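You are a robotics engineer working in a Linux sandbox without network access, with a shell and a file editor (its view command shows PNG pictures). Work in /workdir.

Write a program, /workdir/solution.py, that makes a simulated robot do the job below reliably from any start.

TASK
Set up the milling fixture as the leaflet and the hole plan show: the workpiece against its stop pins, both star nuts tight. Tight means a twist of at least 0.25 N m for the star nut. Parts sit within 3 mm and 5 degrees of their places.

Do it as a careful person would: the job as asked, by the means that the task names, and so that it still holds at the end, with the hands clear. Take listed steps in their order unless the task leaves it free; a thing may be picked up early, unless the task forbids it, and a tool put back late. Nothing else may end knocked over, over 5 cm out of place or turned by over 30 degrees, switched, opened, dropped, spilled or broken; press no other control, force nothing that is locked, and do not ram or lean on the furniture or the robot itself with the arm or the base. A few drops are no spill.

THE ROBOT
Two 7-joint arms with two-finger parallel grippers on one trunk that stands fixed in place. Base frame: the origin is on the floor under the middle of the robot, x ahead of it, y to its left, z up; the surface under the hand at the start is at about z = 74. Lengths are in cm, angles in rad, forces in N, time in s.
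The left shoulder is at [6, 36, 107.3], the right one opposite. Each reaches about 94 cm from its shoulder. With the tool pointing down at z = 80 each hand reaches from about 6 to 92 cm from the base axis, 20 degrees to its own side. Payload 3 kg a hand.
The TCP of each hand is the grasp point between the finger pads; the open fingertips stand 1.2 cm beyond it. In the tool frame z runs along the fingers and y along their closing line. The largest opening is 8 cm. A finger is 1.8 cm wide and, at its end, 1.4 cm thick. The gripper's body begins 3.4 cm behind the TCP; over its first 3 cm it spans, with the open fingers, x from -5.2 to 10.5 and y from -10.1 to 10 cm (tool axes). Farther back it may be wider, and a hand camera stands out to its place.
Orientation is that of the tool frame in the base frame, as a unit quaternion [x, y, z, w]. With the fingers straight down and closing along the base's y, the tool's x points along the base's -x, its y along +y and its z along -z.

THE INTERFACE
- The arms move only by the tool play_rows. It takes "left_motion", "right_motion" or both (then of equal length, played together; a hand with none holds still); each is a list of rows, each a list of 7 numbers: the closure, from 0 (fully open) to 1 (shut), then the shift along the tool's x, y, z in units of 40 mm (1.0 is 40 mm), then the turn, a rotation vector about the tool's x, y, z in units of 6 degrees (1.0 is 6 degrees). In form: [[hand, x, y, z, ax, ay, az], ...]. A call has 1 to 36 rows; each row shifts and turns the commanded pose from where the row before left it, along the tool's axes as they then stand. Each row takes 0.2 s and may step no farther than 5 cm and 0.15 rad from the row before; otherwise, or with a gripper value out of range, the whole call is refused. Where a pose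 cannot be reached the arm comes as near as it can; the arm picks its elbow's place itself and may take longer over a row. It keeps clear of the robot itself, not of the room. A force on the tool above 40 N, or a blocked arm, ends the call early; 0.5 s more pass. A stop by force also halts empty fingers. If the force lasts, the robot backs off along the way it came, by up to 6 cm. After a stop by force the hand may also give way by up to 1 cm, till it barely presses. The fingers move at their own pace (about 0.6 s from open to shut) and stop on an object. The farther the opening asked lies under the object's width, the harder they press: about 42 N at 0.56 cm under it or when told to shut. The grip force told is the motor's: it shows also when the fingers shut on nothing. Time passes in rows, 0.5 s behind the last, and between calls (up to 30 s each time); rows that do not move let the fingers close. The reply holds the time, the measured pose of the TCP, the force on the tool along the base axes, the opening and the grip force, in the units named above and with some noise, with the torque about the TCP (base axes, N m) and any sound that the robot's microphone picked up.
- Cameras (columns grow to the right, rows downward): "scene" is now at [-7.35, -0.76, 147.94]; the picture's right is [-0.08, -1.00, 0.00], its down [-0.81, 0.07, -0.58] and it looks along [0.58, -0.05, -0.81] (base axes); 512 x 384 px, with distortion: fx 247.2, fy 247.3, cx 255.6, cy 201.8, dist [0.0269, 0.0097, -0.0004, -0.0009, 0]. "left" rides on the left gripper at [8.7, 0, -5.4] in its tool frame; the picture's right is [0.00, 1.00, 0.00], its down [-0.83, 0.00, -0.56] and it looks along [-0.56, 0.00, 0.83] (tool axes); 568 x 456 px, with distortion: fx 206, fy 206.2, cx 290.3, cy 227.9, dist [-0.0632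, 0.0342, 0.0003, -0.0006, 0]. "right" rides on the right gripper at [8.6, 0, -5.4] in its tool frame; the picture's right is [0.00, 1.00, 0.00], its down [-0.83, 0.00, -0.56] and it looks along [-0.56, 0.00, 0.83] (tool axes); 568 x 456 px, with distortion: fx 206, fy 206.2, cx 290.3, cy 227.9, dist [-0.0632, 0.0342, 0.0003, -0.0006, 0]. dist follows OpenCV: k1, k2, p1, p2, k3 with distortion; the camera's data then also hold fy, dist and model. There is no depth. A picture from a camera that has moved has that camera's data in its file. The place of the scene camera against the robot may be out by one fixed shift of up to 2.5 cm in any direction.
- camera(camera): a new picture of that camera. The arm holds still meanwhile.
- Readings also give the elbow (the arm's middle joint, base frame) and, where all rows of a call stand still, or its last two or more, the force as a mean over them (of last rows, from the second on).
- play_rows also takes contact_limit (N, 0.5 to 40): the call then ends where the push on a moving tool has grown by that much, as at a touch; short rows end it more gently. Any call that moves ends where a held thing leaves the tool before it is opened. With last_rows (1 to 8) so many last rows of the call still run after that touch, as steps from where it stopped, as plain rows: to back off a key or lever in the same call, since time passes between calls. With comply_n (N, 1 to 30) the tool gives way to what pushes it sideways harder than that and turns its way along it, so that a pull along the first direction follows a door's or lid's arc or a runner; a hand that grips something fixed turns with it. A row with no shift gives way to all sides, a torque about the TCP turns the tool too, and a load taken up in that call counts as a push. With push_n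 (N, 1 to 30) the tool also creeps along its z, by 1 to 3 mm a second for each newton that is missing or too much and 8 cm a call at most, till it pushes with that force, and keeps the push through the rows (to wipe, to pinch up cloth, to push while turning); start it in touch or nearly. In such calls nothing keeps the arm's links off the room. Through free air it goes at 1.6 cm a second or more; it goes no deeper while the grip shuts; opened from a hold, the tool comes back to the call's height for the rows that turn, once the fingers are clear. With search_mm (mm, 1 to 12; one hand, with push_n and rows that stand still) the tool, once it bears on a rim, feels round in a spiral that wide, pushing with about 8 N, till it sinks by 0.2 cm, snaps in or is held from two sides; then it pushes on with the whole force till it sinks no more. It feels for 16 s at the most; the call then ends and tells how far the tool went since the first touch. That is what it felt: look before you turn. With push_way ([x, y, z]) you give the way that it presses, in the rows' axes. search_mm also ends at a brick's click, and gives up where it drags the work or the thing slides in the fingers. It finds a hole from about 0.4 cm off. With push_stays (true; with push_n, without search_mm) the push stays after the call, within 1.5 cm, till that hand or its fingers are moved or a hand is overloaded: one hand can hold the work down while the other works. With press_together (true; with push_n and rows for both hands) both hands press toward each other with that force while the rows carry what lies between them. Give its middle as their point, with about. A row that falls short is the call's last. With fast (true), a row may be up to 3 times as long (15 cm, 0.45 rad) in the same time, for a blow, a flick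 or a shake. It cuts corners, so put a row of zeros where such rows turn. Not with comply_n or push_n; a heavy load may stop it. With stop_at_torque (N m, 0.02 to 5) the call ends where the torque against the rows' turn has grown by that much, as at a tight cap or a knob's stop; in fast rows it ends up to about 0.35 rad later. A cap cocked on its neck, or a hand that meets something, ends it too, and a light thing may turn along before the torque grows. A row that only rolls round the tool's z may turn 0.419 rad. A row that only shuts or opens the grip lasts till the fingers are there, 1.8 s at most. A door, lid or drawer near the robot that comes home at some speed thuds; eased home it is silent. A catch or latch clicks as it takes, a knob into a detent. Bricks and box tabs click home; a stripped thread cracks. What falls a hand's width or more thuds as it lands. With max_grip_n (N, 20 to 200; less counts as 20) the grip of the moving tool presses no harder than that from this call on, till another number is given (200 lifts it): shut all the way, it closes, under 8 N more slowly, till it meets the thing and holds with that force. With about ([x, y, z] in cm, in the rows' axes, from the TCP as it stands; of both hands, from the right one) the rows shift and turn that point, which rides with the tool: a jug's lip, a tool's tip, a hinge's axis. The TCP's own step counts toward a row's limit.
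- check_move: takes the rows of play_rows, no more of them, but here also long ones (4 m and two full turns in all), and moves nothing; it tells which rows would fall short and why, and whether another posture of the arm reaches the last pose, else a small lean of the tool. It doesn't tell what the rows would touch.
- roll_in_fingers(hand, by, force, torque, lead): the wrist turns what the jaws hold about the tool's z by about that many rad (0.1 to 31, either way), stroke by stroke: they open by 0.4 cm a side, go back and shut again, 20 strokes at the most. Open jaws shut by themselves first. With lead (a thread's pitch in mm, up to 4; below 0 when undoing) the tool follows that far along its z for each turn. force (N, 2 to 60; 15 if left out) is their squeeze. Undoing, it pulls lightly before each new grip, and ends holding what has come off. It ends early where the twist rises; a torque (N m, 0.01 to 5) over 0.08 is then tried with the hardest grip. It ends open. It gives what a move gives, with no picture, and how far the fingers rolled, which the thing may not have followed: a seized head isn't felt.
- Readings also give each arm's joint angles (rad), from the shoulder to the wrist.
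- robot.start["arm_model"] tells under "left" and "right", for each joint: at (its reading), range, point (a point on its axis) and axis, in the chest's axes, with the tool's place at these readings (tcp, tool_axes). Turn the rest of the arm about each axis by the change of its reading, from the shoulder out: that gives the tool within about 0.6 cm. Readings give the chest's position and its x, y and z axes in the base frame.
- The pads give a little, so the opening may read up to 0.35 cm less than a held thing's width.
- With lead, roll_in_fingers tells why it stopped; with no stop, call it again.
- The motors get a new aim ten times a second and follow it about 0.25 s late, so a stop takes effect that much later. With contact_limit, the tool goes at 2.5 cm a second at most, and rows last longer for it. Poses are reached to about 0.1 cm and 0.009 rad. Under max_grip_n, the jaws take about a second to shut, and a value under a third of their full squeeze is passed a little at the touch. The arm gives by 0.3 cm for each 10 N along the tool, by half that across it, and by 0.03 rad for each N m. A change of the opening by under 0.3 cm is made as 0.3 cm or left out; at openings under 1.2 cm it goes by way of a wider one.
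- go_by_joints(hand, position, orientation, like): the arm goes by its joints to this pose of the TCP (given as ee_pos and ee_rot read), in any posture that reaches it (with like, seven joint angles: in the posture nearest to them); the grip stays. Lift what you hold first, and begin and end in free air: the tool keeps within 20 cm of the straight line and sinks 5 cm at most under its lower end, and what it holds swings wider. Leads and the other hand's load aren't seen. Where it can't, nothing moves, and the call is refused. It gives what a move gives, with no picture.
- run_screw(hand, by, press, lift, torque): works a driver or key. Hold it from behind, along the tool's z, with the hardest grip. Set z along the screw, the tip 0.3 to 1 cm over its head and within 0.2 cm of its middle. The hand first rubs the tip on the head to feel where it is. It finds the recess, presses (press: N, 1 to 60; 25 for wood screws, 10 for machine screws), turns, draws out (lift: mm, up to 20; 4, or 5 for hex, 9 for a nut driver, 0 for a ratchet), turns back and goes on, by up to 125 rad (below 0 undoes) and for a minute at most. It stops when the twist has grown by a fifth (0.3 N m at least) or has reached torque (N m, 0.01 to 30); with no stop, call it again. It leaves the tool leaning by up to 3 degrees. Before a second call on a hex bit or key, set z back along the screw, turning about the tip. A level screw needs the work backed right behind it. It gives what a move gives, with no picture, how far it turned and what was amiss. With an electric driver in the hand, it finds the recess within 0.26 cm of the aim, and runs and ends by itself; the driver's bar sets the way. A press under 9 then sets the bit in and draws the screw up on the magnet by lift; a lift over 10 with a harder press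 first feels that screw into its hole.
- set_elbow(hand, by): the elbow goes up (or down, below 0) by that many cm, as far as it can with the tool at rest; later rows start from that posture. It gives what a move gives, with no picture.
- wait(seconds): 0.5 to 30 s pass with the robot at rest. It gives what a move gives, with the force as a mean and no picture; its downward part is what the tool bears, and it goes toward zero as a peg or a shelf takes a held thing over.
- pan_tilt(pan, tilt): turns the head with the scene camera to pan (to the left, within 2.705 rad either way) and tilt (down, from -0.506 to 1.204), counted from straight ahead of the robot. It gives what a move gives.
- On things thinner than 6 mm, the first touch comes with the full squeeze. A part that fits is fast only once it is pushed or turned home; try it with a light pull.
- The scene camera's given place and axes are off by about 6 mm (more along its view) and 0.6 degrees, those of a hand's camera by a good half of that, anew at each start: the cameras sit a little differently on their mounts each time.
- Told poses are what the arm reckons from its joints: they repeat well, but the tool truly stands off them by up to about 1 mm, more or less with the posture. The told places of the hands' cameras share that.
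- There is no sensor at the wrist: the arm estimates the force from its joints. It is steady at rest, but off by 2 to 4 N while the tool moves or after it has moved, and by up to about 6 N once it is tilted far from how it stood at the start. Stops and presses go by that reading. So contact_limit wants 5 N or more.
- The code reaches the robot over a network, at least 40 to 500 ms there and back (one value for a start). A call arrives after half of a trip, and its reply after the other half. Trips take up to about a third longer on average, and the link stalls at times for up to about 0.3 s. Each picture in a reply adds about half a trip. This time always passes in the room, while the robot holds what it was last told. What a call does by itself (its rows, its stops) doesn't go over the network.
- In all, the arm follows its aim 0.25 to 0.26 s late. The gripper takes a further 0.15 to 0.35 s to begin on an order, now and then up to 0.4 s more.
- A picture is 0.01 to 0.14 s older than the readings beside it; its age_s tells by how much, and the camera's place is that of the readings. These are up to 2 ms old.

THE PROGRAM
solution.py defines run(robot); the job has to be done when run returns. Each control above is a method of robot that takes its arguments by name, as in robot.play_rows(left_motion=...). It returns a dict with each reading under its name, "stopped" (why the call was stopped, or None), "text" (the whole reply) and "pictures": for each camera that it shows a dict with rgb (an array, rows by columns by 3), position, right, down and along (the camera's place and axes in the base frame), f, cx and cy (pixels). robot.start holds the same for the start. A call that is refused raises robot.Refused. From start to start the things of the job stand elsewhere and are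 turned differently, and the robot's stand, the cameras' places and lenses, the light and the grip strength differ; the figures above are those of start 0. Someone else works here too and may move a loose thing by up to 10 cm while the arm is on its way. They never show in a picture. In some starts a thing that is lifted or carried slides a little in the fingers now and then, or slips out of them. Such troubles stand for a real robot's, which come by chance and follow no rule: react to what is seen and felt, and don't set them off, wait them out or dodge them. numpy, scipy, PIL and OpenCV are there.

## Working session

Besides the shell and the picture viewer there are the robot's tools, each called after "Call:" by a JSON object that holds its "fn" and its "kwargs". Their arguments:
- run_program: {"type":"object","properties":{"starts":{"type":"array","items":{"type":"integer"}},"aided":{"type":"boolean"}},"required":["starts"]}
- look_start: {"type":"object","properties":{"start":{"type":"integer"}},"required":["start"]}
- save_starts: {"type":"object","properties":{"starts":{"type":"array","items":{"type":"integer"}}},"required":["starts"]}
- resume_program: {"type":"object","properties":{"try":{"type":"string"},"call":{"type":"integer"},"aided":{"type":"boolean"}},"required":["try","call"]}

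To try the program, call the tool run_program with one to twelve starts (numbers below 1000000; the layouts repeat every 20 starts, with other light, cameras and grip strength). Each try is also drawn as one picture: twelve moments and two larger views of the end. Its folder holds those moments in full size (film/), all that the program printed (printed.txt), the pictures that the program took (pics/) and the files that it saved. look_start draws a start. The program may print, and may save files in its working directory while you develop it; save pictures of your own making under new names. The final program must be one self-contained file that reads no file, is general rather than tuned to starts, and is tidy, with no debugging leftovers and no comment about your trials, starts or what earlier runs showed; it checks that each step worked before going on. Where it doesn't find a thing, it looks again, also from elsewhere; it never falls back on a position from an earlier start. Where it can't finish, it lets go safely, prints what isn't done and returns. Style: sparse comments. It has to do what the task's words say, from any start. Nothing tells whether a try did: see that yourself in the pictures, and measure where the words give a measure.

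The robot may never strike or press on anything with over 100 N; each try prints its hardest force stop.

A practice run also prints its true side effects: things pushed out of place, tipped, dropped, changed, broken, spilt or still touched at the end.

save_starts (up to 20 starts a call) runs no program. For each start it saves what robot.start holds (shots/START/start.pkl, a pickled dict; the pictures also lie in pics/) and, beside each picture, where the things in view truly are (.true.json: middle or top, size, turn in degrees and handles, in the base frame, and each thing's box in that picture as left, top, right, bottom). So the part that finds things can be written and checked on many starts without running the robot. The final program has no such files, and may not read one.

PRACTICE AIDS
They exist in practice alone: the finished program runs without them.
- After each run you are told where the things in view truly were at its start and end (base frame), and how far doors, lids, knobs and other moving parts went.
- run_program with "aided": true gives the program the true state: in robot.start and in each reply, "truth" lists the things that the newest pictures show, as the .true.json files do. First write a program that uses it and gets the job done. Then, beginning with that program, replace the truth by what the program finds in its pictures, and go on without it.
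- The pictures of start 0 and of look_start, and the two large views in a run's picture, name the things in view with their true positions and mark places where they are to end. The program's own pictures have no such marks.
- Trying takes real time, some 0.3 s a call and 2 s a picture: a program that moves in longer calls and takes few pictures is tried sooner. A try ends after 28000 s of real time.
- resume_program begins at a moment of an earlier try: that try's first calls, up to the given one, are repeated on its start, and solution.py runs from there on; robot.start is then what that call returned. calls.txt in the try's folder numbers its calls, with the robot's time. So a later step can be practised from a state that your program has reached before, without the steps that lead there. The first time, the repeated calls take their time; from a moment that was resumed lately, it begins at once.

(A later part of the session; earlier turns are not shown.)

```bash
cd /workdir && cat src/f_plan.py
```

```text
ROOMY = 0.15


def hand_blocks(gap):
    """Low and high corners of the gripper's blocks in the tool frame, for its half with y above zero."""
    w = gap / 2
    return np.array([
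        [(-0.9, w, -0.6), (0.9, w + 1.5, TIP)],
        [(-1.0, w, -1.4), (1.0, w + 2.1, -0.6)],
        [(-1.1, w, -3.4), (1.1, w + 2.7, -1.4)],
        [(-1.8, 0, -10), (1.8, 10.1, -3.4)],
        [(-5.2, 0, -10), (0, 1.9, -4.3)],
        [(0, 0, -10), (10.5, 2.5, -4.7)],
        [(-5.5, 0, -25), (5.5, 5.5, -8.5)]])


def hand_points(p, R, gap):
    steps = np.linspace(0, 1, 5)
    cube = np.stack(np.meshgrid(steps, steps, steps), -1).reshape(-1, 3)
    half = np.vstack([low + cube * (high - low) for low, high in hand_blocks(gap)])
    return p + np.vstack([half, half * [1, -1, 1]]) @ R.T


def clearance(p, R, gap, points, table):
    """Distance from the gripper to the nearest point; what the fingertips stay above does not count for them."""
    points = points[norm(points - p - 4 * UP) < 17]
    q = (points - p) @ R
    q[:, 1] = np.abs(q[:, 1])
    nearest = 3.0
    for i, (low, high) in enumerate(hand_blocks(gap)):
        bottom = p[2] + (corners(low, high) @ (R[2] * [1, np.sign(-R[2, 1]), 1])).min()
        near = q[points[:, 2] > bottom - 0.08] if i == 0 else q
        distances = norm(np.maximum(np.maximum(low - near, near - high), 0))
        nearest = min(nearest, distances.min(initial=3.0), bottom - table + (3.0 if i == 0 and bottom > table + 0.04 else 0))
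    return nearest


class Grip:
    """A way to hold a shape: its pose in the tool frame, the width between the pads and a cost."""

    def __init__(self, shape, p, R, width, cost, upright=True):
        self.held = Part(shape, np.zeros(3), np.eye(3)).within(np.array(p, float), R)
        self.width, self.cost, self.upright = width, cost, upright


def upright_grips(shape):
    low = max(shape.grip_low + (0.17 if shape is WASHER else 0.25), shape.grip_high - 1.7) + 0.1 * (shape is WORK)
    heights = [(low, 0.0)] + [(low + 0.7, 0.1)] * (shape.grip_high - low > 1.6)
    leans = (0.0, 0.25, -0.2, 0.45, 0.62) if shape in PINS else (0.0, 0.2, -0.15, 0.38)
    return [Grip(shape, (0, 0, z + TIP * math.cos(lean) + 0.9 * abs(math.sin(lean))), tool_frame(yaw, lean), shape.width, cost + abs(lean))
            for z, cost in heights for lean in leans for yaw in ((0.0, math.pi) if shape is CLAMP else (0.0,))]


def stem_grips(shape):
    """Grips on the shank or hub of a part that has fallen over, leaving its head free for the other hand."""
    if shape not in PINS + (NUT,):
        return []
    width = np.ptp(shape.prisms[0][0][:, 1])
    grips = [Grip(shape, (0, 0, shape.grip_low - 0.25 - TIP), np.eye(3), width, 0.0, False)]
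    for way, lean, deep in itertools.product((-1, 1), (0.0, 0.3, -0.27), (min(shape.radius - 0.2, 0.8), 0.35)):
        R = ry(way * (LYING + lean)) @ DOWN
        z = shape.grip_low - 0.3 - (corners((-0.9, 0, -0.5), (0.9, 0, TIP)) @ R[2]).max()
        grips.append(Grip(shape, (way * (TIP - deep), 0, z), R, width, 0.1 * (way > 0) + abs(lean) - 0.5 * deep, False))
    return grips


def presses(part):
    """Poses of the part in the frame of a shut hand whose fingertips rest on it."""
    top = np.array([*part.centre[:2], part.cloud[:, 2].max()])
    return [part.within(top + rz(yaw) @ [aside, 0, TIP * math.cos(lean) + 0.9 * abs(math.sin(lean))], tool_frame(yaw, lean))
            for yaw in np.arange(0, 2 * math.pi, math.pi / 8) for lean, aside in ((0.0, 0.0), (0.0, 0.5), (0.4, 0.8), (-0.25, -0.8))]


def tool_for(part, held):
    """The tool's pose that has a held part where this part is."""
    R = part.R @ held.R.T
    return part.p - R @ held.p, R


def spins(part, period):
    """The part in all turns about its own axis that come to the same."""
    R = part.R if period else rz(math.atan2(part.R[1, 2], part.R[0, 2]) if part.tilt > 0.03 else 0.0) @ ry(part.tilt)
    period = period or math.pi / 12
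    return [Part(part.shape, part.p, R @ rz(a), part.floor) for a in np.arange(0, 2 * math.pi - 0.01, period)]


def best_pose(arm, parts, held, width, points, table):
    """Of these turns of a part, the one where the hand has most room: its merit, the part and the room."""
    best = (-1.0, None, 0.0)
    points = points[norm(points - parts[0].centre) < 22]
    for part in parts:
        p, R = tool_for(part, held)
        if R[2, 2] > -0.8 or abs(R[2, 1]) > 0.3:
            continue
        slack = min(arm.slack(p, R), arm.slack(p + 3 * UP, R))
        if slack > 0:
            room = clearance(p, R, width + 0.7, points, table)
            strain = 0.4 * max(0.5 - slack, 0) + 0.008 * max(5 - arm.sign * p[1], 0) + 0.02 * norm(rotvec(arm.R.T @ R)) + 0.5 * abs(R[2, 1])
            merit = (min(room, 0.9) + 0.05 * room) * (1 - strain)
            best = max(best, (merit, part, room), key=lambda q: q[0])
    return best
```

```bash
cd /workdir && cat src/g_job.py
```

```text
HOLE_PLAN = (
    (PAD, ("C3", "B5", "C7"), -SHANK),
    (STOP, ("B2", "D3", "D7"), -SHANK),
    (WORK, ("C5",), 1.2),
    (HEEL, ("C1", "C9"), -SHANK),
    (CLAMP, STUDS, 3.0),
    (WASHER, STUDS, 4.2),
    (NUT, STUDS, 5.0),
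    (SETTER, ("A8",), -SHANK),
    (BALL, ("E1",), -SHANK),
)
WORK_MIDDLE = (-0.05, -0.85, 0.0)
TORQUE = 0.45
LEAD = 1.25


class Job:
    def __init__(self, robot):
        self.link = Link(robot)
        self.arms = [Arm(self.link, side) for side in ("right", "left")]
        self.todo = [(shape, hole, seat) for shape, holes, seat in HOLE_PLAN for hole in holes]
        self.bench, self.distances = None, itertools.cycle((25, 21, 28))

    def other(self, arm):
        return self.arms[arm is self.arms[0]]

    def wanted(self):
        shapes = [shape for shape, _, _ in self.todo]
        return {shape: shapes.count(shape) for shape in shapes}

    def goal(self, shape, hole, seat):
        bench = self.bench
        p = bench.hole(hole, seat) + bench.R @ WORK_MIDDLE * (shape is WORK)
        return Part(shape, p, bench.R @ rz(math.pi * (hole == STUDS[0])), bench.middle[2])

    def solids(self, but=None):
        return np.vstack([self.bench.obstacles(but), self.bench.walls])

    # Moving about

    def travel(self, arm, p, R, above=0.0):
        """Across to a place, or to at least that much above it; a load is carried low and slowly."""
        skyline, body = self.bench.skyline(), hand_points(np.zeros(3), np.eye(3), 8 * (1 - arm.closure))
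        body, margin, step = (np.vstack([body, arm.held.cloud]), 1.3, 3.0) if arm.held else (body, 3.5, 4.0)

        def raised(q, turn):
            points = q + body @ turn.T
            return q + UP * max((skyline(points) - points[:, 2]).max() + margin, 0)

        def route(back):
            stops = [(first - [back, 0, 0], arm.aim_R), (last - [back, 0, 0], R), (last, R)]
            poses = [(first, arm.eased(first, arm.aim_R))] + arm.path(stops, step, first)
            levels = ndimage.maximum_filter1d([raised(*pose)[2] for pose in poses], 3)
            return [(np.array([q[0], q[1], z]), turn) for (q, turn), z in zip(poses, levels)]

        def room(poses):
            return min([1.5] + [clearance(*pose, 8.0, self.bench.walls, 0.0) for pose in poses[1:-1]])

        first, last = raised(arm.aim_p, arm.aim_R), raised(p + UP * above, R)
        poses = max(map(route, (0, 4, 9)), key=room)
        if poses[0][0][2] > arm.aim_p[2] + 0.5:
            arm.follow(arm.path(poses[:1], step))
        end = last if above else p
        arm.follow(poses[1:] + [(end, arm.eased(end, R))])

    def park(self, arm):
        if not arm.parked:
            place = arm.shoulder + [24, 28 * arm.sign, -9]
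            if self.bench:
                self.travel(arm, place, DOWN)
            else:
                arm.move((place, DOWN))
            if arm.twisted:
                arm.untwist()
            arm.parked = True

    def take_turn(self, arm):
        """Clears the way for this arm."""
        self.park(self.other(arm))
        if arm.twisted:
            self.park(arm)

    def look_at(self, arm, target, yaw, lean, distance):
        """A picture of a place, from as near this side and distance as the arm can get."""
        R = tool_frame(yaw, lean)
        p = arm.nearest(target - R @ [8.65 - 0.39 * distance, 0, 0.92 * distance - 5.4], R)
        while clearance(p, R, 8.0, self.bench.walls, 0.0) < 2.0:
            p[0] -= 1
        arm.set_gap(8.0)
        self.travel(arm, p, R)
        return arm.look()

    def look_round(self, arm, target, distance):
        self.take_turn(arm)
        ahead = math.atan2(*(target - arm.shoulder)[1::-1])
        sides = ((1.4, 0.3), (0.0, 0.6), (-0.7, 0.0), (-1.9, 0.3))
        return [self.look_at(arm, target, ahead + arm.sign * turn, lean, distance) for turn, lean in sides]

    def sweep(self, arm, spots, distance):
        self.take_turn(arm)
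        middle = self.bench.middle
        return [self.look_at(arm, np.array([middle[0] + x, middle[1] + arm.sign * y, self.bench.table]), 0.0, 0.3, distance) for x, y in spots]

    # Finding things

    def find_plate(self):
        picture, height = self.link.last["pictures"]["scene"], 74 + PLATE_THICK
        for pan, tilt in ((0.0, 0.95), (0.3, 0.8), (-0.3, 0.8), (0.0, 1.15), (0.0, 0.6)):
            grid = find_grid(View(picture), height)
            if grid:
                return grid
            for arm in self.arms:
                self.park(arm)
            self.link.call("pan_tilt", pan=pan, tilt=tilt)
            picture = self.link.robot.camera(camera="scene")["pictures"]["scene"]
        raise Trouble("the grid plate was not found")

    def get_bearings(self):
        """Calibrates each hand's camera on the plate and surveys the table."""
        self.bench = Bench(*self.find_plate())
        found = []
        for arm in self.arms:
            views = []
            for distance in (24, 28, 21):
                views += self.look_round(arm, self.bench.middle, distance)
                views += self.sweep(arm, ((-13, 10), (6, 20), (-13, 30), (6, 40), (-10, 48)), distance + 6)
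                result = calibrate(views, self.bench.middle[2])
                if result:
                    break
            else:
                raise Trouble(f"the {arm.side} camera could not be set against the plate")
            arm.mount, arm.wood = result[0], wood_tone(views, self.bench.table)
            found.append((views, *result[1:]))
        middle = (found[0][1] + found[1][1]) / 2
        self.bench = Bench(middle, found[0][2] + wrap(found[1][2] - found[0][2]) / 2)
        for arm, (views, own, _) in zip(self.arms, found):
            arm.bias = middle - own
            arm.aim_p = arm.aim_p + arm.bias
            for view in views:
                view.p, view.wood = view.p + arm.bias, arm.wood
        views = found[0][0] + found[1][0]
        self.bench.map_room(views)
        self.bench.update(views, self.wanted(), self.bench.low, self.bench.high)

    def survey(self):
        distance = next(self.distances)
        spots = [(x, y) for i, y in enumerate(range(3, 60, 13)) for x in (-15, 8)[::1 - 2 * (i % 2)]]
        views = [view for arm in sorted(self.arms, key=lambda a: a.parked) for view in self.sweep(arm, spots, distance)]
        self.bench.map_room(views)
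        return self.bench.update(views, self.wanted(), self.bench.low, self.bench.high)

    def hunt(self, arm, place):
        """Looks for what has gone astray: round this place first, then on the whole table."""
        place = np.array([place[0], place[1], self.bench.support(place)])
        if not self.bench.update(self.look_round(arm, place, 23), self.wanted(), place[:2] - 17, place[:2] + 17):
            self.survey()

    # Taking things up

    def placing(self, arm, goal, held, width):
        turns = spins(goal, 0.0 if goal.shape is NUT else goal.shape.period)
        return best_pose(arm, turns, held, width, self.solids(), self.bench.table)

    def choose(self, goal):
        """The arm, part and grip that serve this goal best."""
        shape, options, places = goal.shape, [], {}
        grips = upright_grips(shape) + stem_grips(shape)
        for part in (q for q in self.bench.loose if q.shape is shape):
            points, turns = self.solids(part), spins(part, shape.period)
            for arm in self.arms:
                for grip in grips:
                    merit, turned, room = best_pose(arm, turns, grip.held, max(grip.width, 1.4), points, self.bench.table)
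                    if merit < ROOMY:
                        continue
                    if grip.upright and (arm, grip) not in places:
                        places[arm, grip] = self.placing(arm, goal, grip.held, grip.width)[0]
                    place = places.get((arm, grip), 0.0)
                    worth = min(merit, place) + 0.2 * (merit + place) if place > ROOMY else merit - 3
                    options.append((worth - grip.cost - 0.15 * arm.parked + 3 * min(part.score, 0.45), arm, part, grip, turned, room))
        return max(options, key=lambda q: q[0])[1:] if options else None

    def pick(self, arm, part, grip, turned, room):
        bench, spin = self.bench, part.R.T @ turned.R
        gap = min(max(grip.width, 1.4) + 0.7 + 2 * np.clip(room - 0.4, 0, 0.6), 8.0)

        def aim(views):
            seen = bench.track(part, views)
            if not seen:
                raise Trouble(f"the {part.shape.name} is not where it was")
            R = seen.R @ spin if part.shape.period else rot(swing(turned.R[:, 2], seen.R[:, 2])) @ turned.R
            seen = Part(part.shape, seen.p, R)
            return (seen, *tool_for(seen, grip.held))

        self.take_turn(arm)
        arm.set_gap(8.0)
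        self.travel(arm, *tool_for(turned, grip.held), above=8.0)
        views = [arm.look()]
        seen, p, R = aim(views)
        lift = unit(UP - R[:, 1] * R[2, 1]) * (max(seen.cloud[:, 2].max() - p[2], 0) + TIP + 0.8)
        arm.set_gap(gap)
        arm.move((p + lift + 2 * UP, R))
        if arm.feel(p + lift, R):
            raise Trouble("the hand met something on its way down")
        arm.trim(p + lift, 0.08)
        if arm.feel(arm.aim_p - lift, R) and norm(arm.p - p) > 0.35:
            raise Trouble(f"the fingers met something beside the {part.shape.name}")
        seen, p, R = aim(views + [arm.look()])
        if norm((p - arm.p)[:2]) > 0.15 or arm.link.last["stopped"]:
            arm.feel(arm.aim_p + [*(p - arm.p)[:2], 0.1 * bool(arm.link.last["stopped"])])
        arm.shut_on(seen, grip.width)
        bench.loose.remove(part)
        if part.cloud[:, 2].min() < bench.support(part.centre) - 0.5:
            arm.shift(seen.R[:, 2] * (SHANK + 0.3))

    def hand_over(self, giver):
        """Passes a part held by its stem to the other hand, which takes its head."""
        taker, shape, options = self.other(giver), giver.held.shape, []
        grip = upright_grips(shape)[0]
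        place = np.array([min(self.bench.middle[0] - 8, 45), 0.0, self.bench.table + 21])
        for turned in spins(giver.held, shape.period):
            p, R = tool_for(turned, grip.held)
            room = clearance(p, R, grip.width + 1.6, hand_points(np.zeros(3), np.eye(3), giver.held_width), -100.0)
            body = clearance(p, R, grip.width + 1.6, hand_points(np.zeros(3), np.eye(3), giver.held_width)[np.tile(np.arange(875) >= 375, 2)], -100.0)
            lean = math.acos(np.clip(R[2, 2], -1, 1)) / 2
            pointing = np.array([0, -giver.sign * math.sin(lean), -math.cos(lean)])
            for twist in np.arange(0, 2 * math.pi, math.pi / 12):
                frame = rot(swing(-UP, pointing)) @ tool_frame(twist)
                origin = place - frame @ turned.centre
                slack = min(giver.slack(origin, frame), taker.slack(origin + frame @ p, frame @ R), 0.5)
                facing = (frame @ R)[:, 2] @ (pointing * [1, -1, 1])
                options.append((min(body, 2.0) + 2 * min(room, 0.2) + 3 * slack + 10 * facing, turned.R, origin, frame))
        _, turn, origin, frame = max(options, key=lambda q: q[0])
        self.travel(giver, origin, giver.aim_R)
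        giver.move((origin, frame))
        axis = giver.held.R[:, 2]
        giver.follow_slide(giver.look())
        part = Part(shape, giver.held.p, rot(swing(axis, giver.held.R[:, 2])) @ turn).out_of(giver.p, giver.R)
        p, R = tool_for(part, grip.held)
        back = -R[:, 2] * (shape.height - 1.5 + 2.0)
        taker.set_gap(8.0)
        taker.move((p + 4 * back + 3 * UP, R), (p + back, R))
        seen = part.moved().fit([taker.look()], (0.15, 0.15, 0.15, 0.05, 0.05, 0.05))
        part = seen if seen.sharp > SHARP else part
        p, R = tool_for(part, grip.held)
        taker.set_gap(grip.width + 1.6)
        taker.move((p + back, R))
        taker.trim(p + back, 0.08)
        if taker.feel(taker.aim_p - back) and norm(taker.p - p) > 0.5:
            raise Trouble("the hands could not meet")
        giver.check_hold()
        taker.shut_on(part, grip.width)
        giver.open_to(grip.width + 1.5)
        giver.shift(-giver.aim_R[:, 2] * 12)
        taker.held_look = taker.seen_held(taker.look(), taker.held)
        giver.move((giver.aim_p + [0, 6 * giver.sign, 3], tool_frame(-giver.sign * math.pi / 2)))
        self.park(giver)
        taker.move((taker.aim_p, rot(swing(taker.aim_R[:, 2], -UP)) @ taker.aim_R))
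        return taker

    # Putting things down

    def lower(self, arm, goal, entry, guided):
        """Brings the held part to its goal; it has to find its hole or stud from entry cm above that."""
        self.travel(arm, *tool_for(goal, arm.held), above=entry + 2.5)
        for attempt in range(3):
            view = arm.look()
            arm.follow_slide(view)
            drift = self.bench.drift(view) * guided
            p, R = tool_for(goal, arm.held)
            over = p + UP * (entry + 0.5)
            if arm.feel(over + drift, R):
                raise Trouble("the hand met something on its way down")
            if guided:
                view = arm.look()
                arm.follow_slide(view)
                drift = (drift + 3 * self.bench.drift(view)) / 4
                p, R = tool_for(goal, arm.held)
                over = p + UP * (entry + 0.5)
                arm.feel(over + drift, R)
                arm.trim(over + drift)

            def gap():
                return arm.held.out_of(arm.p, arm.R).p[2] - goal.p[2] - drift[2]

            arm.feel(arm.aim_p - UP * (gap() + 0.5), step=0.25)
            if gap() > 0.4 and entry:
                arm.stay(2, push_n=8.0, search_mm=3.5, push_way=(-arm.R[2]).tolist())
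            if gap() < 0.4:
                return
            arm.shift(UP * (entry + 2.5 - gap()))
        raise Trouble(f"the {goal.shape.name} did not go home")

    def let_go(self, arm, room):
        arm.open_to(min(arm.held_width + 0.8 + 2 * np.clip(room - 0.4, 0, 0.4), 8.0))
        arm.shift(UP * 6)

    def set_down(self, arm, goal=None):
        """Stands the held part on a free spot, from where one of the arms can take it to its goal."""
        shape, table, points, options = arm.held.shape, self.bench.table, self.solids(), []
        grip_places = [(a, g) for a in self.arms for g in upright_grips(shape)[:2] if goal and self.placing(a, goal, g.held, g.width)[0] > ROOMY]
        upright = arm.held.R[2, 2] < -0.7
        for spot in self.bench.free_spots(8):
            for yaw in np.arange(0, 2 * math.pi, math.pi / 4):
                part = Part(shape, spot, rz(yaw) if upright else tool_frame(yaw) @ arm.held.R, table)
                part.p += spot - [*part.centre[:2], part.cloud[:, 2].min()]
                if cKDTree(points[:, :2]).query(part.cloud[:, :2])[0].min() > 1.5:
                    merit, _, room = best_pose(arm, [part], arm.held, arm.held_width, points, table)
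                    turns = spins(part, shape.period)[::1 if shape.period else 4]
                    onward = max([0.0] + [best_pose(a, turns, g.held, g.width, points, table)[0] for a, g in grip_places if merit > ROOMY])
                    options.append((merit + 2 * onward, part, room))
        merit, part, room = max(options, key=lambda q: q[0], default=(0.0, None, 0.0))
        if merit < ROOMY:
            raise Trouble(f"there is no room to put the {shape.name} down")
        self.lower(arm, part, 0.0, False)
        arm.shift(UP * 0.05)
        self.let_go(arm, room)
        part.resting, part.score = True, 2 * SURE
        self.bench.loose.append(part)

    def seat_workpiece(self, arm, goal):
        """Slides the workpiece up to its stop pins, then squares it with one finger."""
        along, back = self.bench.R[:, 0], self.bench.R[:, 1]
        self.lower(arm, goal.moved(0.35 * (along - back)), 0.0, True)
        arm.feel(arm.aim_p + 0.1 * UP)
        arm.feel(arm.aim_p + 0.7 * back, step=0.1)
        arm.feel(arm.aim_p - 0.1 * back)
        arm.feel(arm.aim_p - 0.8 * along, step=0.1)
        arm.feel(arm.aim_p - 0.3 * UP, step=0.1)
        arm.open_to(arm.held_width + 1.4)
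        arm.feel(arm.aim_p + 1.4 * back, limit=11.0, step=0.1)
        arm.shift(-0.7 * back)
        arm.shift(UP * 6)

    def run_down(self, arm, goal):
        """Starts the star nut on its stud and turns it until it is tight."""
        self.lower(arm, goal.moved(UP * (STUD_TOP - 5.0)), 0.0, True)
        hang = arm.p[2] - arm.held.out_of(arm.p, arm.R).p[2]
        arm.held = None
        for _ in range(8):
            reply = self.link.call("roll_in_fingers", hand=arm.side, by=25.0, torque=TORQUE, lead=LEAD)
            arm.resync()
            if "torque asked" in (reply["stopped"] or ""):
                break
        else:
            raise Trouble("the star nut did not get tight")
        arm.open_to(6.0)
        arm.shift(UP * 6)

    def at_goal(self, part, goal):
        turn = wrap(heading(goal.R.T @ part.R), goal.shape.period) if goal.shape in (WORK, CLAMP) else 0.0
        return part.sharp > SHARP and norm(part.centre - goal.centre) < 0.28 and part.tilt < 0.07 and abs(turn) < 0.07

    def deliver(self, arm, goal):
        merit, turned, room = self.placing(arm, goal, arm.held, arm.held_width)
        if merit < 0.5 * ROOMY:
            self.set_down(arm, goal)
            return
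        if goal.shape is WORK:
            self.seat_workpiece(arm, turned)
        elif goal.shape is NUT:
            self.run_down(arm, turned)
        else:
            self.lower(arm, turned, SHANK if goal.shape in PINS else self.bench.middle[2] + STUD_TOP - goal.p[2], True)
            self.let_go(arm, room)
        arm.open_to(8.0)
        view = arm.look()
        drift = self.bench.drift(view)
        guesses = spins(goal.moved(drift), 0.0)[:4] if goal.shape is NUT else [goal.moved(drift)]
        seen = max((guess.fit([view], FLAT) for guess in guesses), key=lambda q: q.sharp)
        seen.p -= drift
        if not self.at_goal(seen, goal):
            raise Trouble(f"the {goal.shape.name} is not seen in its place")
        self.bench.loose.append(seen)

    def drag(self, part):
        """Presses on a part that no grip can reach and draws it into the open."""
        bench, points, options = self.bench, self.solids(part), []
        for arm in self.arms:
            options += [(best_pose(arm, [part], held, -0.7, points, bench.table)[0], arm, held) for held in presses(part)]
        merit, arm, held = max(options, key=lambda q: q[0])
        if merit < 0:
            raise Trouble(f"the {part.shape.name} is out of reach")
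        p, R = tool_for(part, held)
        tree = cKDTree(points[points[:, 2] > part.cloud[:, 2].min() + 0.3][:, :2])

        def worth(way):
            gaps = [tree.query((part.cloud + s * way)[:, :2])[0].min() for s in (0.2, 0.4, 0.7, 1.0)]
            room = min(min(clearance(p + s * way, R, 0.0, points, bench.table), arm.slack(p + s * way, R)) for s in (0.5, 1.0))
            inland = all(bench.on_top(part.centre + way + 5 * q) for q in lifted(ring(1.0), 0.0))
            return min(gaps[-1], 6) + 5 * min(*gaps, 0.5) + 10 * min(room, 0.4) + 3 * inland - 0.1 * norm(way) - 0.1 * way[0]

        way = max((length * q for length in (3, 6, 9) for q in lifted(ring(1.0), 0.0)), key=worth)
        self.take_turn(arm)
        arm.set_gap(0.0)
        self.travel(arm, p, R, above=2.0)
        if arm.feel(p - 0.6 * UP, R):
            arm.play(arm.path([(arm.aim_p + way, R)], 0.5), push_n=6.0, push_way=(-arm.R[2]).tolist())
        arm.shift(UP * 4)
        self.hunt(arm, part.centre + way)

    def recover(self, arm, goal):
        place = arm.p
        if arm.held:
            self.set_down(arm, goal)
        else:
            arm.open_to(min(max(arm.read("width") + 1.0, 3.0), 8.0))
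            self.hunt(arm, place)

    def attempt(self, goal):
        """One step towards this goal: a look, a drag, or a part taken up and put down."""
        choice, parts = self.choose(goal), [q for q in self.bench.loose if q.shape is goal.shape]
        if choice:
            self.pick(*choice)
            self.deliver(choice[0] if choice[2].upright else self.hand_over(choice[0]), goal)
        elif parts:
            self.drag(max(parts, key=lambda q: q.score))
        else:
            self.survey()

    def install(self, goal):
        upset = False
        for _ in range(14):
            done = [part for part in self.bench.loose if part.shape is goal.shape and self.at_goal(part, goal)]
            if done:
                self.bench.loose.remove(done[0])
                self.bench.placed.append(done[0])
                return
            try:
                if upset:
                    self.recover(max(self.arms, key=lambda a: (a.held is not None, not a.parked)), goal)
                else:
                    self.attempt(goal)
                upset = False
            except Trouble as trouble:
                print(f"{trouble}; trying again")
                upset = True
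        raise Trouble(f"the {goal.shape.name} could not be put in")

    def work(self):
        self.get_bearings()
        while self.todo:
            self.install(self.goal(*self.todo[0]))
            self.todo.pop(0)


def run(robot):
    job = Job(robot)
    try:
        job.work()
    except Trouble as trouble:
        print(f"Stopped: {trouble}. Not done: " + ", ".join(f"{shape.name} {hole}" for shape, hole, _ in job.todo))
    for arm in job.arms:
        job.park(arm)
```

```bash
cd /workdir && cat dev/trace.py dev/load.py dev/ed.py lg why build.sh dev/slides.py; ls dev runs; ls runs/* | tail -30
```

```text
import builtins, pickle, traceback, time as _t
PARK = {}; LOG = []; SHOTS = []; JOB = []
def print(*a):
    LOG.append('!! ' + ' '.join(str(x) for x in a)); builtins.print(*a)
def log(*a):
    t = JOB[0].link.last['time'] if JOB else 0
    LOG.append(f'{t:6.1f} ' + ' '.join(fmt(x) for x in a))
def fmt(x):
    if isinstance(x, Part): return f'<{x.shape.name} {fmt(x.p)} t{math.degrees(x.tilt):.0f} h{math.degrees(heading(x.R)):.0f} s{x.score:.2f} e{x.sharp:.2f}{"r" * x.resting}>'
    if isinstance(x, Arm): return x.side
    if isinstance(x, Grip): return f'grip({fmt(x.held.p)} c{x.cost:.2f} {x.upright})'
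    if isinstance(x, View): return f'#{getattr(x, "n", "")}'
    if isinstance(x, np.ndarray):
        if x.shape == (3, 3): return f'R(y{math.degrees(heading(x @ DOWN)):.0f} l{math.degrees(math.acos(np.clip(-x[2, 2], -1, 1))):.0f})'
        return '[' + ' '.join(f'{v:.2f}' for v in x.ravel()[:10]) + ']'
    if isinstance(x, (float, np.floating)): return f'{x:.2f}'
    if isinstance(x, (list, tuple)): return '(' + ' '.join(fmt(v) for v in x) + ')'
    if isinstance(x, dict): return '{' + ' '.join(f'{getattr(k, "name", k)}:{fmt(v)}' for k, v in x.items()) + '}'
    return str(x)
def traced(cls, name, before=False, after=None):
    f = getattr(cls, name)
    def g(self, *a, **k):
        if before: log('>', name, *a)
        r = f(self, *a, **k)
        x = after(self, r, a) if after else None
        if x: log(' ', name, *x)
        return r
    setattr(cls, name, g)
_init = Job.__init__
def __init(self, robot): _init(self, robot); JOB.append(self)
Job.__init__ = __init
_look = Arm.look
def __look(self):
    v = _look(self); v.n = len(SHOTS)
    SHOTS.append(dict(side=self.side, mount=self.mount, bias=self.bias, wood=self.wood, p=self.p, R=self.R, width=self.read('width'), told=v.told_p, time=self.link.last['time']))
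    return v
Arm.look = __look
_call = Link.call
NCALL = [0]
def __call(self, name, **k):
    r = _call(self, name, **k); side = k.get('hand') or ('left' if 'left_motion' in k else 'right')
    extra = [f'{a[:70]}:{str(b)[:90]}' for a, b in r.items() if a not in self.robot.start and 'joints allow' not in a and 'mean' not in a and 'stopped in row' not in a]
    if r['stopped'] or extra or name != 'play_rows' or 'push_n' in k:
        log('    ', name, side, {a: b for a, b in k.items() if 'motion' not in a and a != 'hand'}, r[side + '_ee_pos'], r[side + '_wrist_force'], 'w', r[side + '_width'], (r['stopped'] or '')[:60], *extra)
    return r
Link.call = __call
for n in ('install', 'pick', 'hand_over', 'set_down', 'hunt', 'survey', 'run_down', 'drag'): traced(Job, n, True)
traced(Job, 'lower', True, lambda s, r, a: [a[0].held.out_of(a[0].p, a[0].R), a[0].R, 'q', a[0].read('joint angles')])
traced(Job, 'at_goal', False, lambda s, r, a: [r, a[0], a[0].centre - a[1].centre] if norm(a[0].centre - a[1].centre) < 3 else [])
traced(Job, 'park', False, lambda s, r, a: [a[0], a[0].read('joint angles')] if a[0].read('joint angles') != PARK.get(a[0]) and not PARK.update({a[0]: a[0].read('joint angles')}) and abs(a[0].read('joint angles')[2]) > 0.7 else [])
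traced(Arm, 'untwist', True)
traced(Job, 'get_bearings', False, lambda s, r, a: [s.bench.middle] + [[x.mount, x.bias, x.wood] for x in s.arms])
traced(Bench, 'track', False, lambda s, r, a: [a[1], r])
traced(Bench, 'drift', False, lambda s, r, a: [a[0], r])
traced(Bench, 'update', False, lambda s, r, a: [a[0], r] + ['\n          ' + fmt(q) for q in s.loose])
traced(Arm, 'shut_on', False, lambda s, r, a: [s.R, s.held_width, s.held, s.held_look])
_seen = Arm.follow_slide
def __seen(self, view):
    h, b = self.held, self.held_look; n = self.seen_held(view, b); _seen(self, view)
    log('  slide', view, n.centre - b.centre, math.degrees(rotvec(n.R @ b.R.T)[1]), n.sharp, *(['SLID', self.held.centre - h.centre, math.degrees(rotvec(self.held.R @ h.R.T)[1]), self.held_look.sharp] if self.held is not h else []))
Arm.follow_slide = __seen
_survey = Job.survey; NS = [0]
def __survey(self):
    NS[0] += 1
    if NS[0] > 3: raise SystemError('too many surveys')
    return _survey(self)
Job.survey = __survey
_run = run
def run(robot):
    try: _run(robot)
    except Exception: LOG.append(traceback.format_exc()); builtins.print(traceback.format_exc()[-600:])
    finally:
        log('END cpu', _t.process_time())
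        open('log.txt', 'w').write('\n'.join(LOG))
        b = JOB[0].bench
        pickle.dump(dict(shots=SHOTS, middle=b and b.middle, yaw=b and heading(b.R)), open('shots.pkl', 'wb'))
import pickle,sys,os,glob,time
src=''.join(open(f).read() for f in sorted(glob.glob('/workdir/src/*.py')))
exec(compile(src,'src','exec'))
np.set_printoptions(precision=2,suppress=True,linewidth=200)
def mk(d,mount,wood=None):
    v=View(d['pic'],mount); h=d['hand']; r=d['read']
    v.tool=(np.array(r[h+'_ee_pos'],float),Rotation.from_quat(r[h+'_ee_rot']).as_matrix()); v.width=r[h+'_width']
    v.mask_hand(*v.tool,v.width)
    if wood is not None: v.wood=wood
    v.tag=d['tag']; v.hand=h; v.truth=d.get('truth')
    return v
def survey(path):
    D=pickle.load(open(path,'rb')); out=[]; cache=path+'.cal'
    C=pickle.load(open(cache,'rb')) if os.path.exists(cache) else {}
    for h in ('right','left'):
        ds=[d for d in D if d['hand']==h and d['tag'] in('cal','survey')]
        if h not in C:
            V=[mk(d,np.zeros(6)) for d in ds]
            m,c,y=calibrate(V[:8],76.2); C[h]=(m,c,y,wood_tone(V,74))
        m,c,y,w=C[h]
        out+=[mk(d,m,w) for d in ds]
    pickle.dump(C,open(cache,'wb'))
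    T={}
    for d in D:
        for t in d.get('truth') or []: T[tuple(t['centre'])]=t
    return out,C,list(T.values())
KIND={'rest pad':PAD,'stop pin':STOP,'heel post':HEEL,'tool setter':SETTER,'datum ball':BALL,'thick washer':WASHER,'star nut':NUT,'strap clamp':CLAMP,'aluminium workpiece':WORK}
def true_part(t):
    sh=KIND[t['name']]; R=rz(math.radians(t['yaw'])); c=np.array(t['centre'],float)
    p=np.array([c[0],c[1],t['foot_top_z'][0]])
    if sh is CLAMP: p=p+R@[-0.3,0,0]
    return Part(sh,p,R)
def crop(v,parts,half=None,size=200):
    c=v.project(parts[0].centre); half=half or (parts[0].shape.radius+1.6)*206/norm(parts[0].centre-v.p)
    k=size/2/half; M=np.array([[k,0,size/2-k*c[0]],[0,k,size/2-k*c[1]]])
    im=cv2.warpAffine((v.rgb-8).astype(np.uint8)[...,::-1],M,(size,size),flags=cv2.INTER_CUBIC)
    for q in parts:
        for uv in q.edges(v)[1]: cv2.circle(im,tuple(((uv*k+M[:,2])*16).astype(int)),14,(255,0,255),-1,cv2.LINE_AA,4)
    return np.ascontiguousarray(im[::-1,::-1])
def sheet(ims,n=8,name='a'):
    ims=list(ims)
    while len(ims)%n: ims.append(ims[0]*0)
    cv2.imwrite(f'/workdir/v/{name}.png',np.vstack([np.hstack(ims[j:j+n]) for j in range(0,len(ims),n)]))
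def label(im,t): cv2.putText(im,t,(2,12),0,0.42,(0,255,255)); return im
import json
from PIL import Image
def run_views(run,raw=False):
    S=pickle.load(open(f'/workdir/runs/{run}/shots.pkl','rb')); V=[]
    fs=[f for f in sorted(glob.glob(f'/workdir/runs/{run}/pics/*.json'),key=lambda f:int(os.path.basename(f).split('_')[0])) if not os.path.basename(f).startswith('000') and 'scene' not in f]
    J=[(f,json.load(open(f))) for f in fs]; k=0
    class L(list):
        def __getitem__(s,i):
            if isinstance(i,slice): return [s[j] for j in range(*i.indices(len(s)))]
            x=list.__getitem__(s,i)
            if isinstance(x,tuple): x=make(*x); s[i]=x
            return x
    def make(n,s,f,j):
        pic=dict(j); pic['rgb']=np.array(Image.open(f[:-5]+'.png').convert('RGB')); pic['position']=np.array(j['position'])+s['bias']
        v=View(pic,s['mount']); v.wood=s['wood']; v.mask_hand(s['p'],s['R'],s['width']); v.n=n; v.side=s['side']; v.tool=(s['p'],s['R']); v.width=s['width']; v.file=f; v.shot=s
        return v
    out=L()
    for n,s in enumerate(S['shots']):
        while norm(np.array(J[k][1]['position'])+s['bias']-s['told'])>0.03 or s['side'] not in J[k][0]: k+=1
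        out.append((n,s,*J[k])); k+=1
    return out,S
def pic(v,marks=(),k=1.0):
    im=np.ascontiguousarray((v.rgb-8).astype(np.uint8)[...,::-1])
    for uv in marks: cv2.circle(im,tuple(int(round(x)) for x in uv),2,(255,0,255),-1)
    return label(cv2.resize(np.ascontiguousarray(im[::-1,::-1]),None,fx=k,fy=k,interpolation=cv2.INTER_AREA),f'#{getattr(v,"n","")}')

class FakeRobot:
    class Refused(Exception): pass
    def __init__(s,n=0): s.start=pickle.load(open(f'/workdir/shots/{n}/start.pkl','rb'))
def sub(path, old, new, count=1):
    s=open(path).read(); assert old in s, (path, old); open(path,'w').write(s.replace(old,new,count))
def between(path, a, b, new):
    s=open(path).read(); i=s.index(a); j=s.index(b,i) if b else len(s); open(path,'w').write(s[:i]+new+s[j:])
A,B,C,S,D,E,F,G=['/workdir/src/'+n+'.py' for n in 'a_geom b_view c_parts c_search d_bench e_arm f_plan g_job'.split()]
#!/bin/sh
# lg run pattern n : log from the first match on
grep -v '^          ' /workdir/runs/$1/log.txt | awk -v p="$2" 'index($0,p){f=1} f' | head -${3:-30} | cut -c1-${4:-210}
#!/bin/sh
# why run pattern before after [nth]
grep -v '^          ' /workdir/runs/$1/log.txt | grep -v 'drift #' | sed 's/stopped in row \([0-9]*\) ([a-z]* hand): the force on the tool changed.*/TOUCH r\1/; s/stops so far[^N]*N//; s/play_rows//; s/  */ /g' | uniq | grep -m${5:-1} -B${3:-6} -A${4:-3} -e "$2" | cut -c1-${W:-230}
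#!/bin/sh
# usage: build.sh [extra dev files]
cd /workdir; cat src/*.py "$@" > solution.py; python3 -m py_compile solution.py && wc -l solution.py
import re,sys,glob,numpy as np
np.set_printoptions(precision=2,suppress=True)
num=lambda s:np.array([float(x) for x in s.split()])
allr=[]
for f in sorted(sum([glob.glob(f'/workdir/runs/{a}*/log.txt') for a in sys.argv[1:]],[])):
    cur=None
    for l in open(f):
        if '> lower' in l: m=re.search(r'<([a-z ]+) \[([^\]]*)\]',l); cur=dict(n=m[1],g=num(m[2]),s=[],search=0,t=l.split()[0],slid=0)
        elif cur and ' slide #' in l:
            cur['s'].append(l.split('slide')[1].strip()); cur['slid']+='SLID' in l
        elif cur and 'search_mm' in l: cur['search']+=1
        elif cur and '  lower <' in l:
            p=num(re.search(r'\[([^\]]*)\]',l)[1]); e=p-cur['g']; allr.append(e)
            if cur['slid'] or cur['search'] or abs(e[2])>0.15: print(f.split('/')[3][4:],cur['t'],cur['n'],'search',cur['search'],'err',e,'|',' | '.join(cur['s']))
            cur=None
print(len(allr),np.median(allr,0),np.std(allr,0))
dev:
base.py
calib.py
cam.py
e1.py
e2.py
e3.py
e4.py
e5.py
e6.py
e7.py
ed.py
load.py
o1.py
o2.py
p1.py
p2.py
show.py
slides.py
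stop_after.py
t1.py
t10.py
t11.py
t12.py
t13.py
t14.py
t15.py
t2.py
t3.py
t4.py
t8.py
t9.py
trace.py

runs:
002_start8
003_start0
004_start0
005_start0
006_start1
006_start3
006_start8
007_start0
008_start0
009_start0
010_start2
010_start8
011_start0
011_start2
011_start5
011_start8
012_start14
013_start12
013_start7
014_start0
014_start3
014_start8
015_start21
015_start24
015_start26
015_start29
015_start30
015_start34
015_start36
015_start39

runs/015_start34:
calls.txt
film
film.png
log.txt
pics
printed.txt
shots.pkl
solution.py

runs/015_start36:
calls.txt
film
film.png
log.txt
pics
printed.txt
shots.pkl
solution.py

runs/015_start39:
calls.txt
film
film.png
log.txt
pics
printed.txt
shots.pkl
solution.py
```

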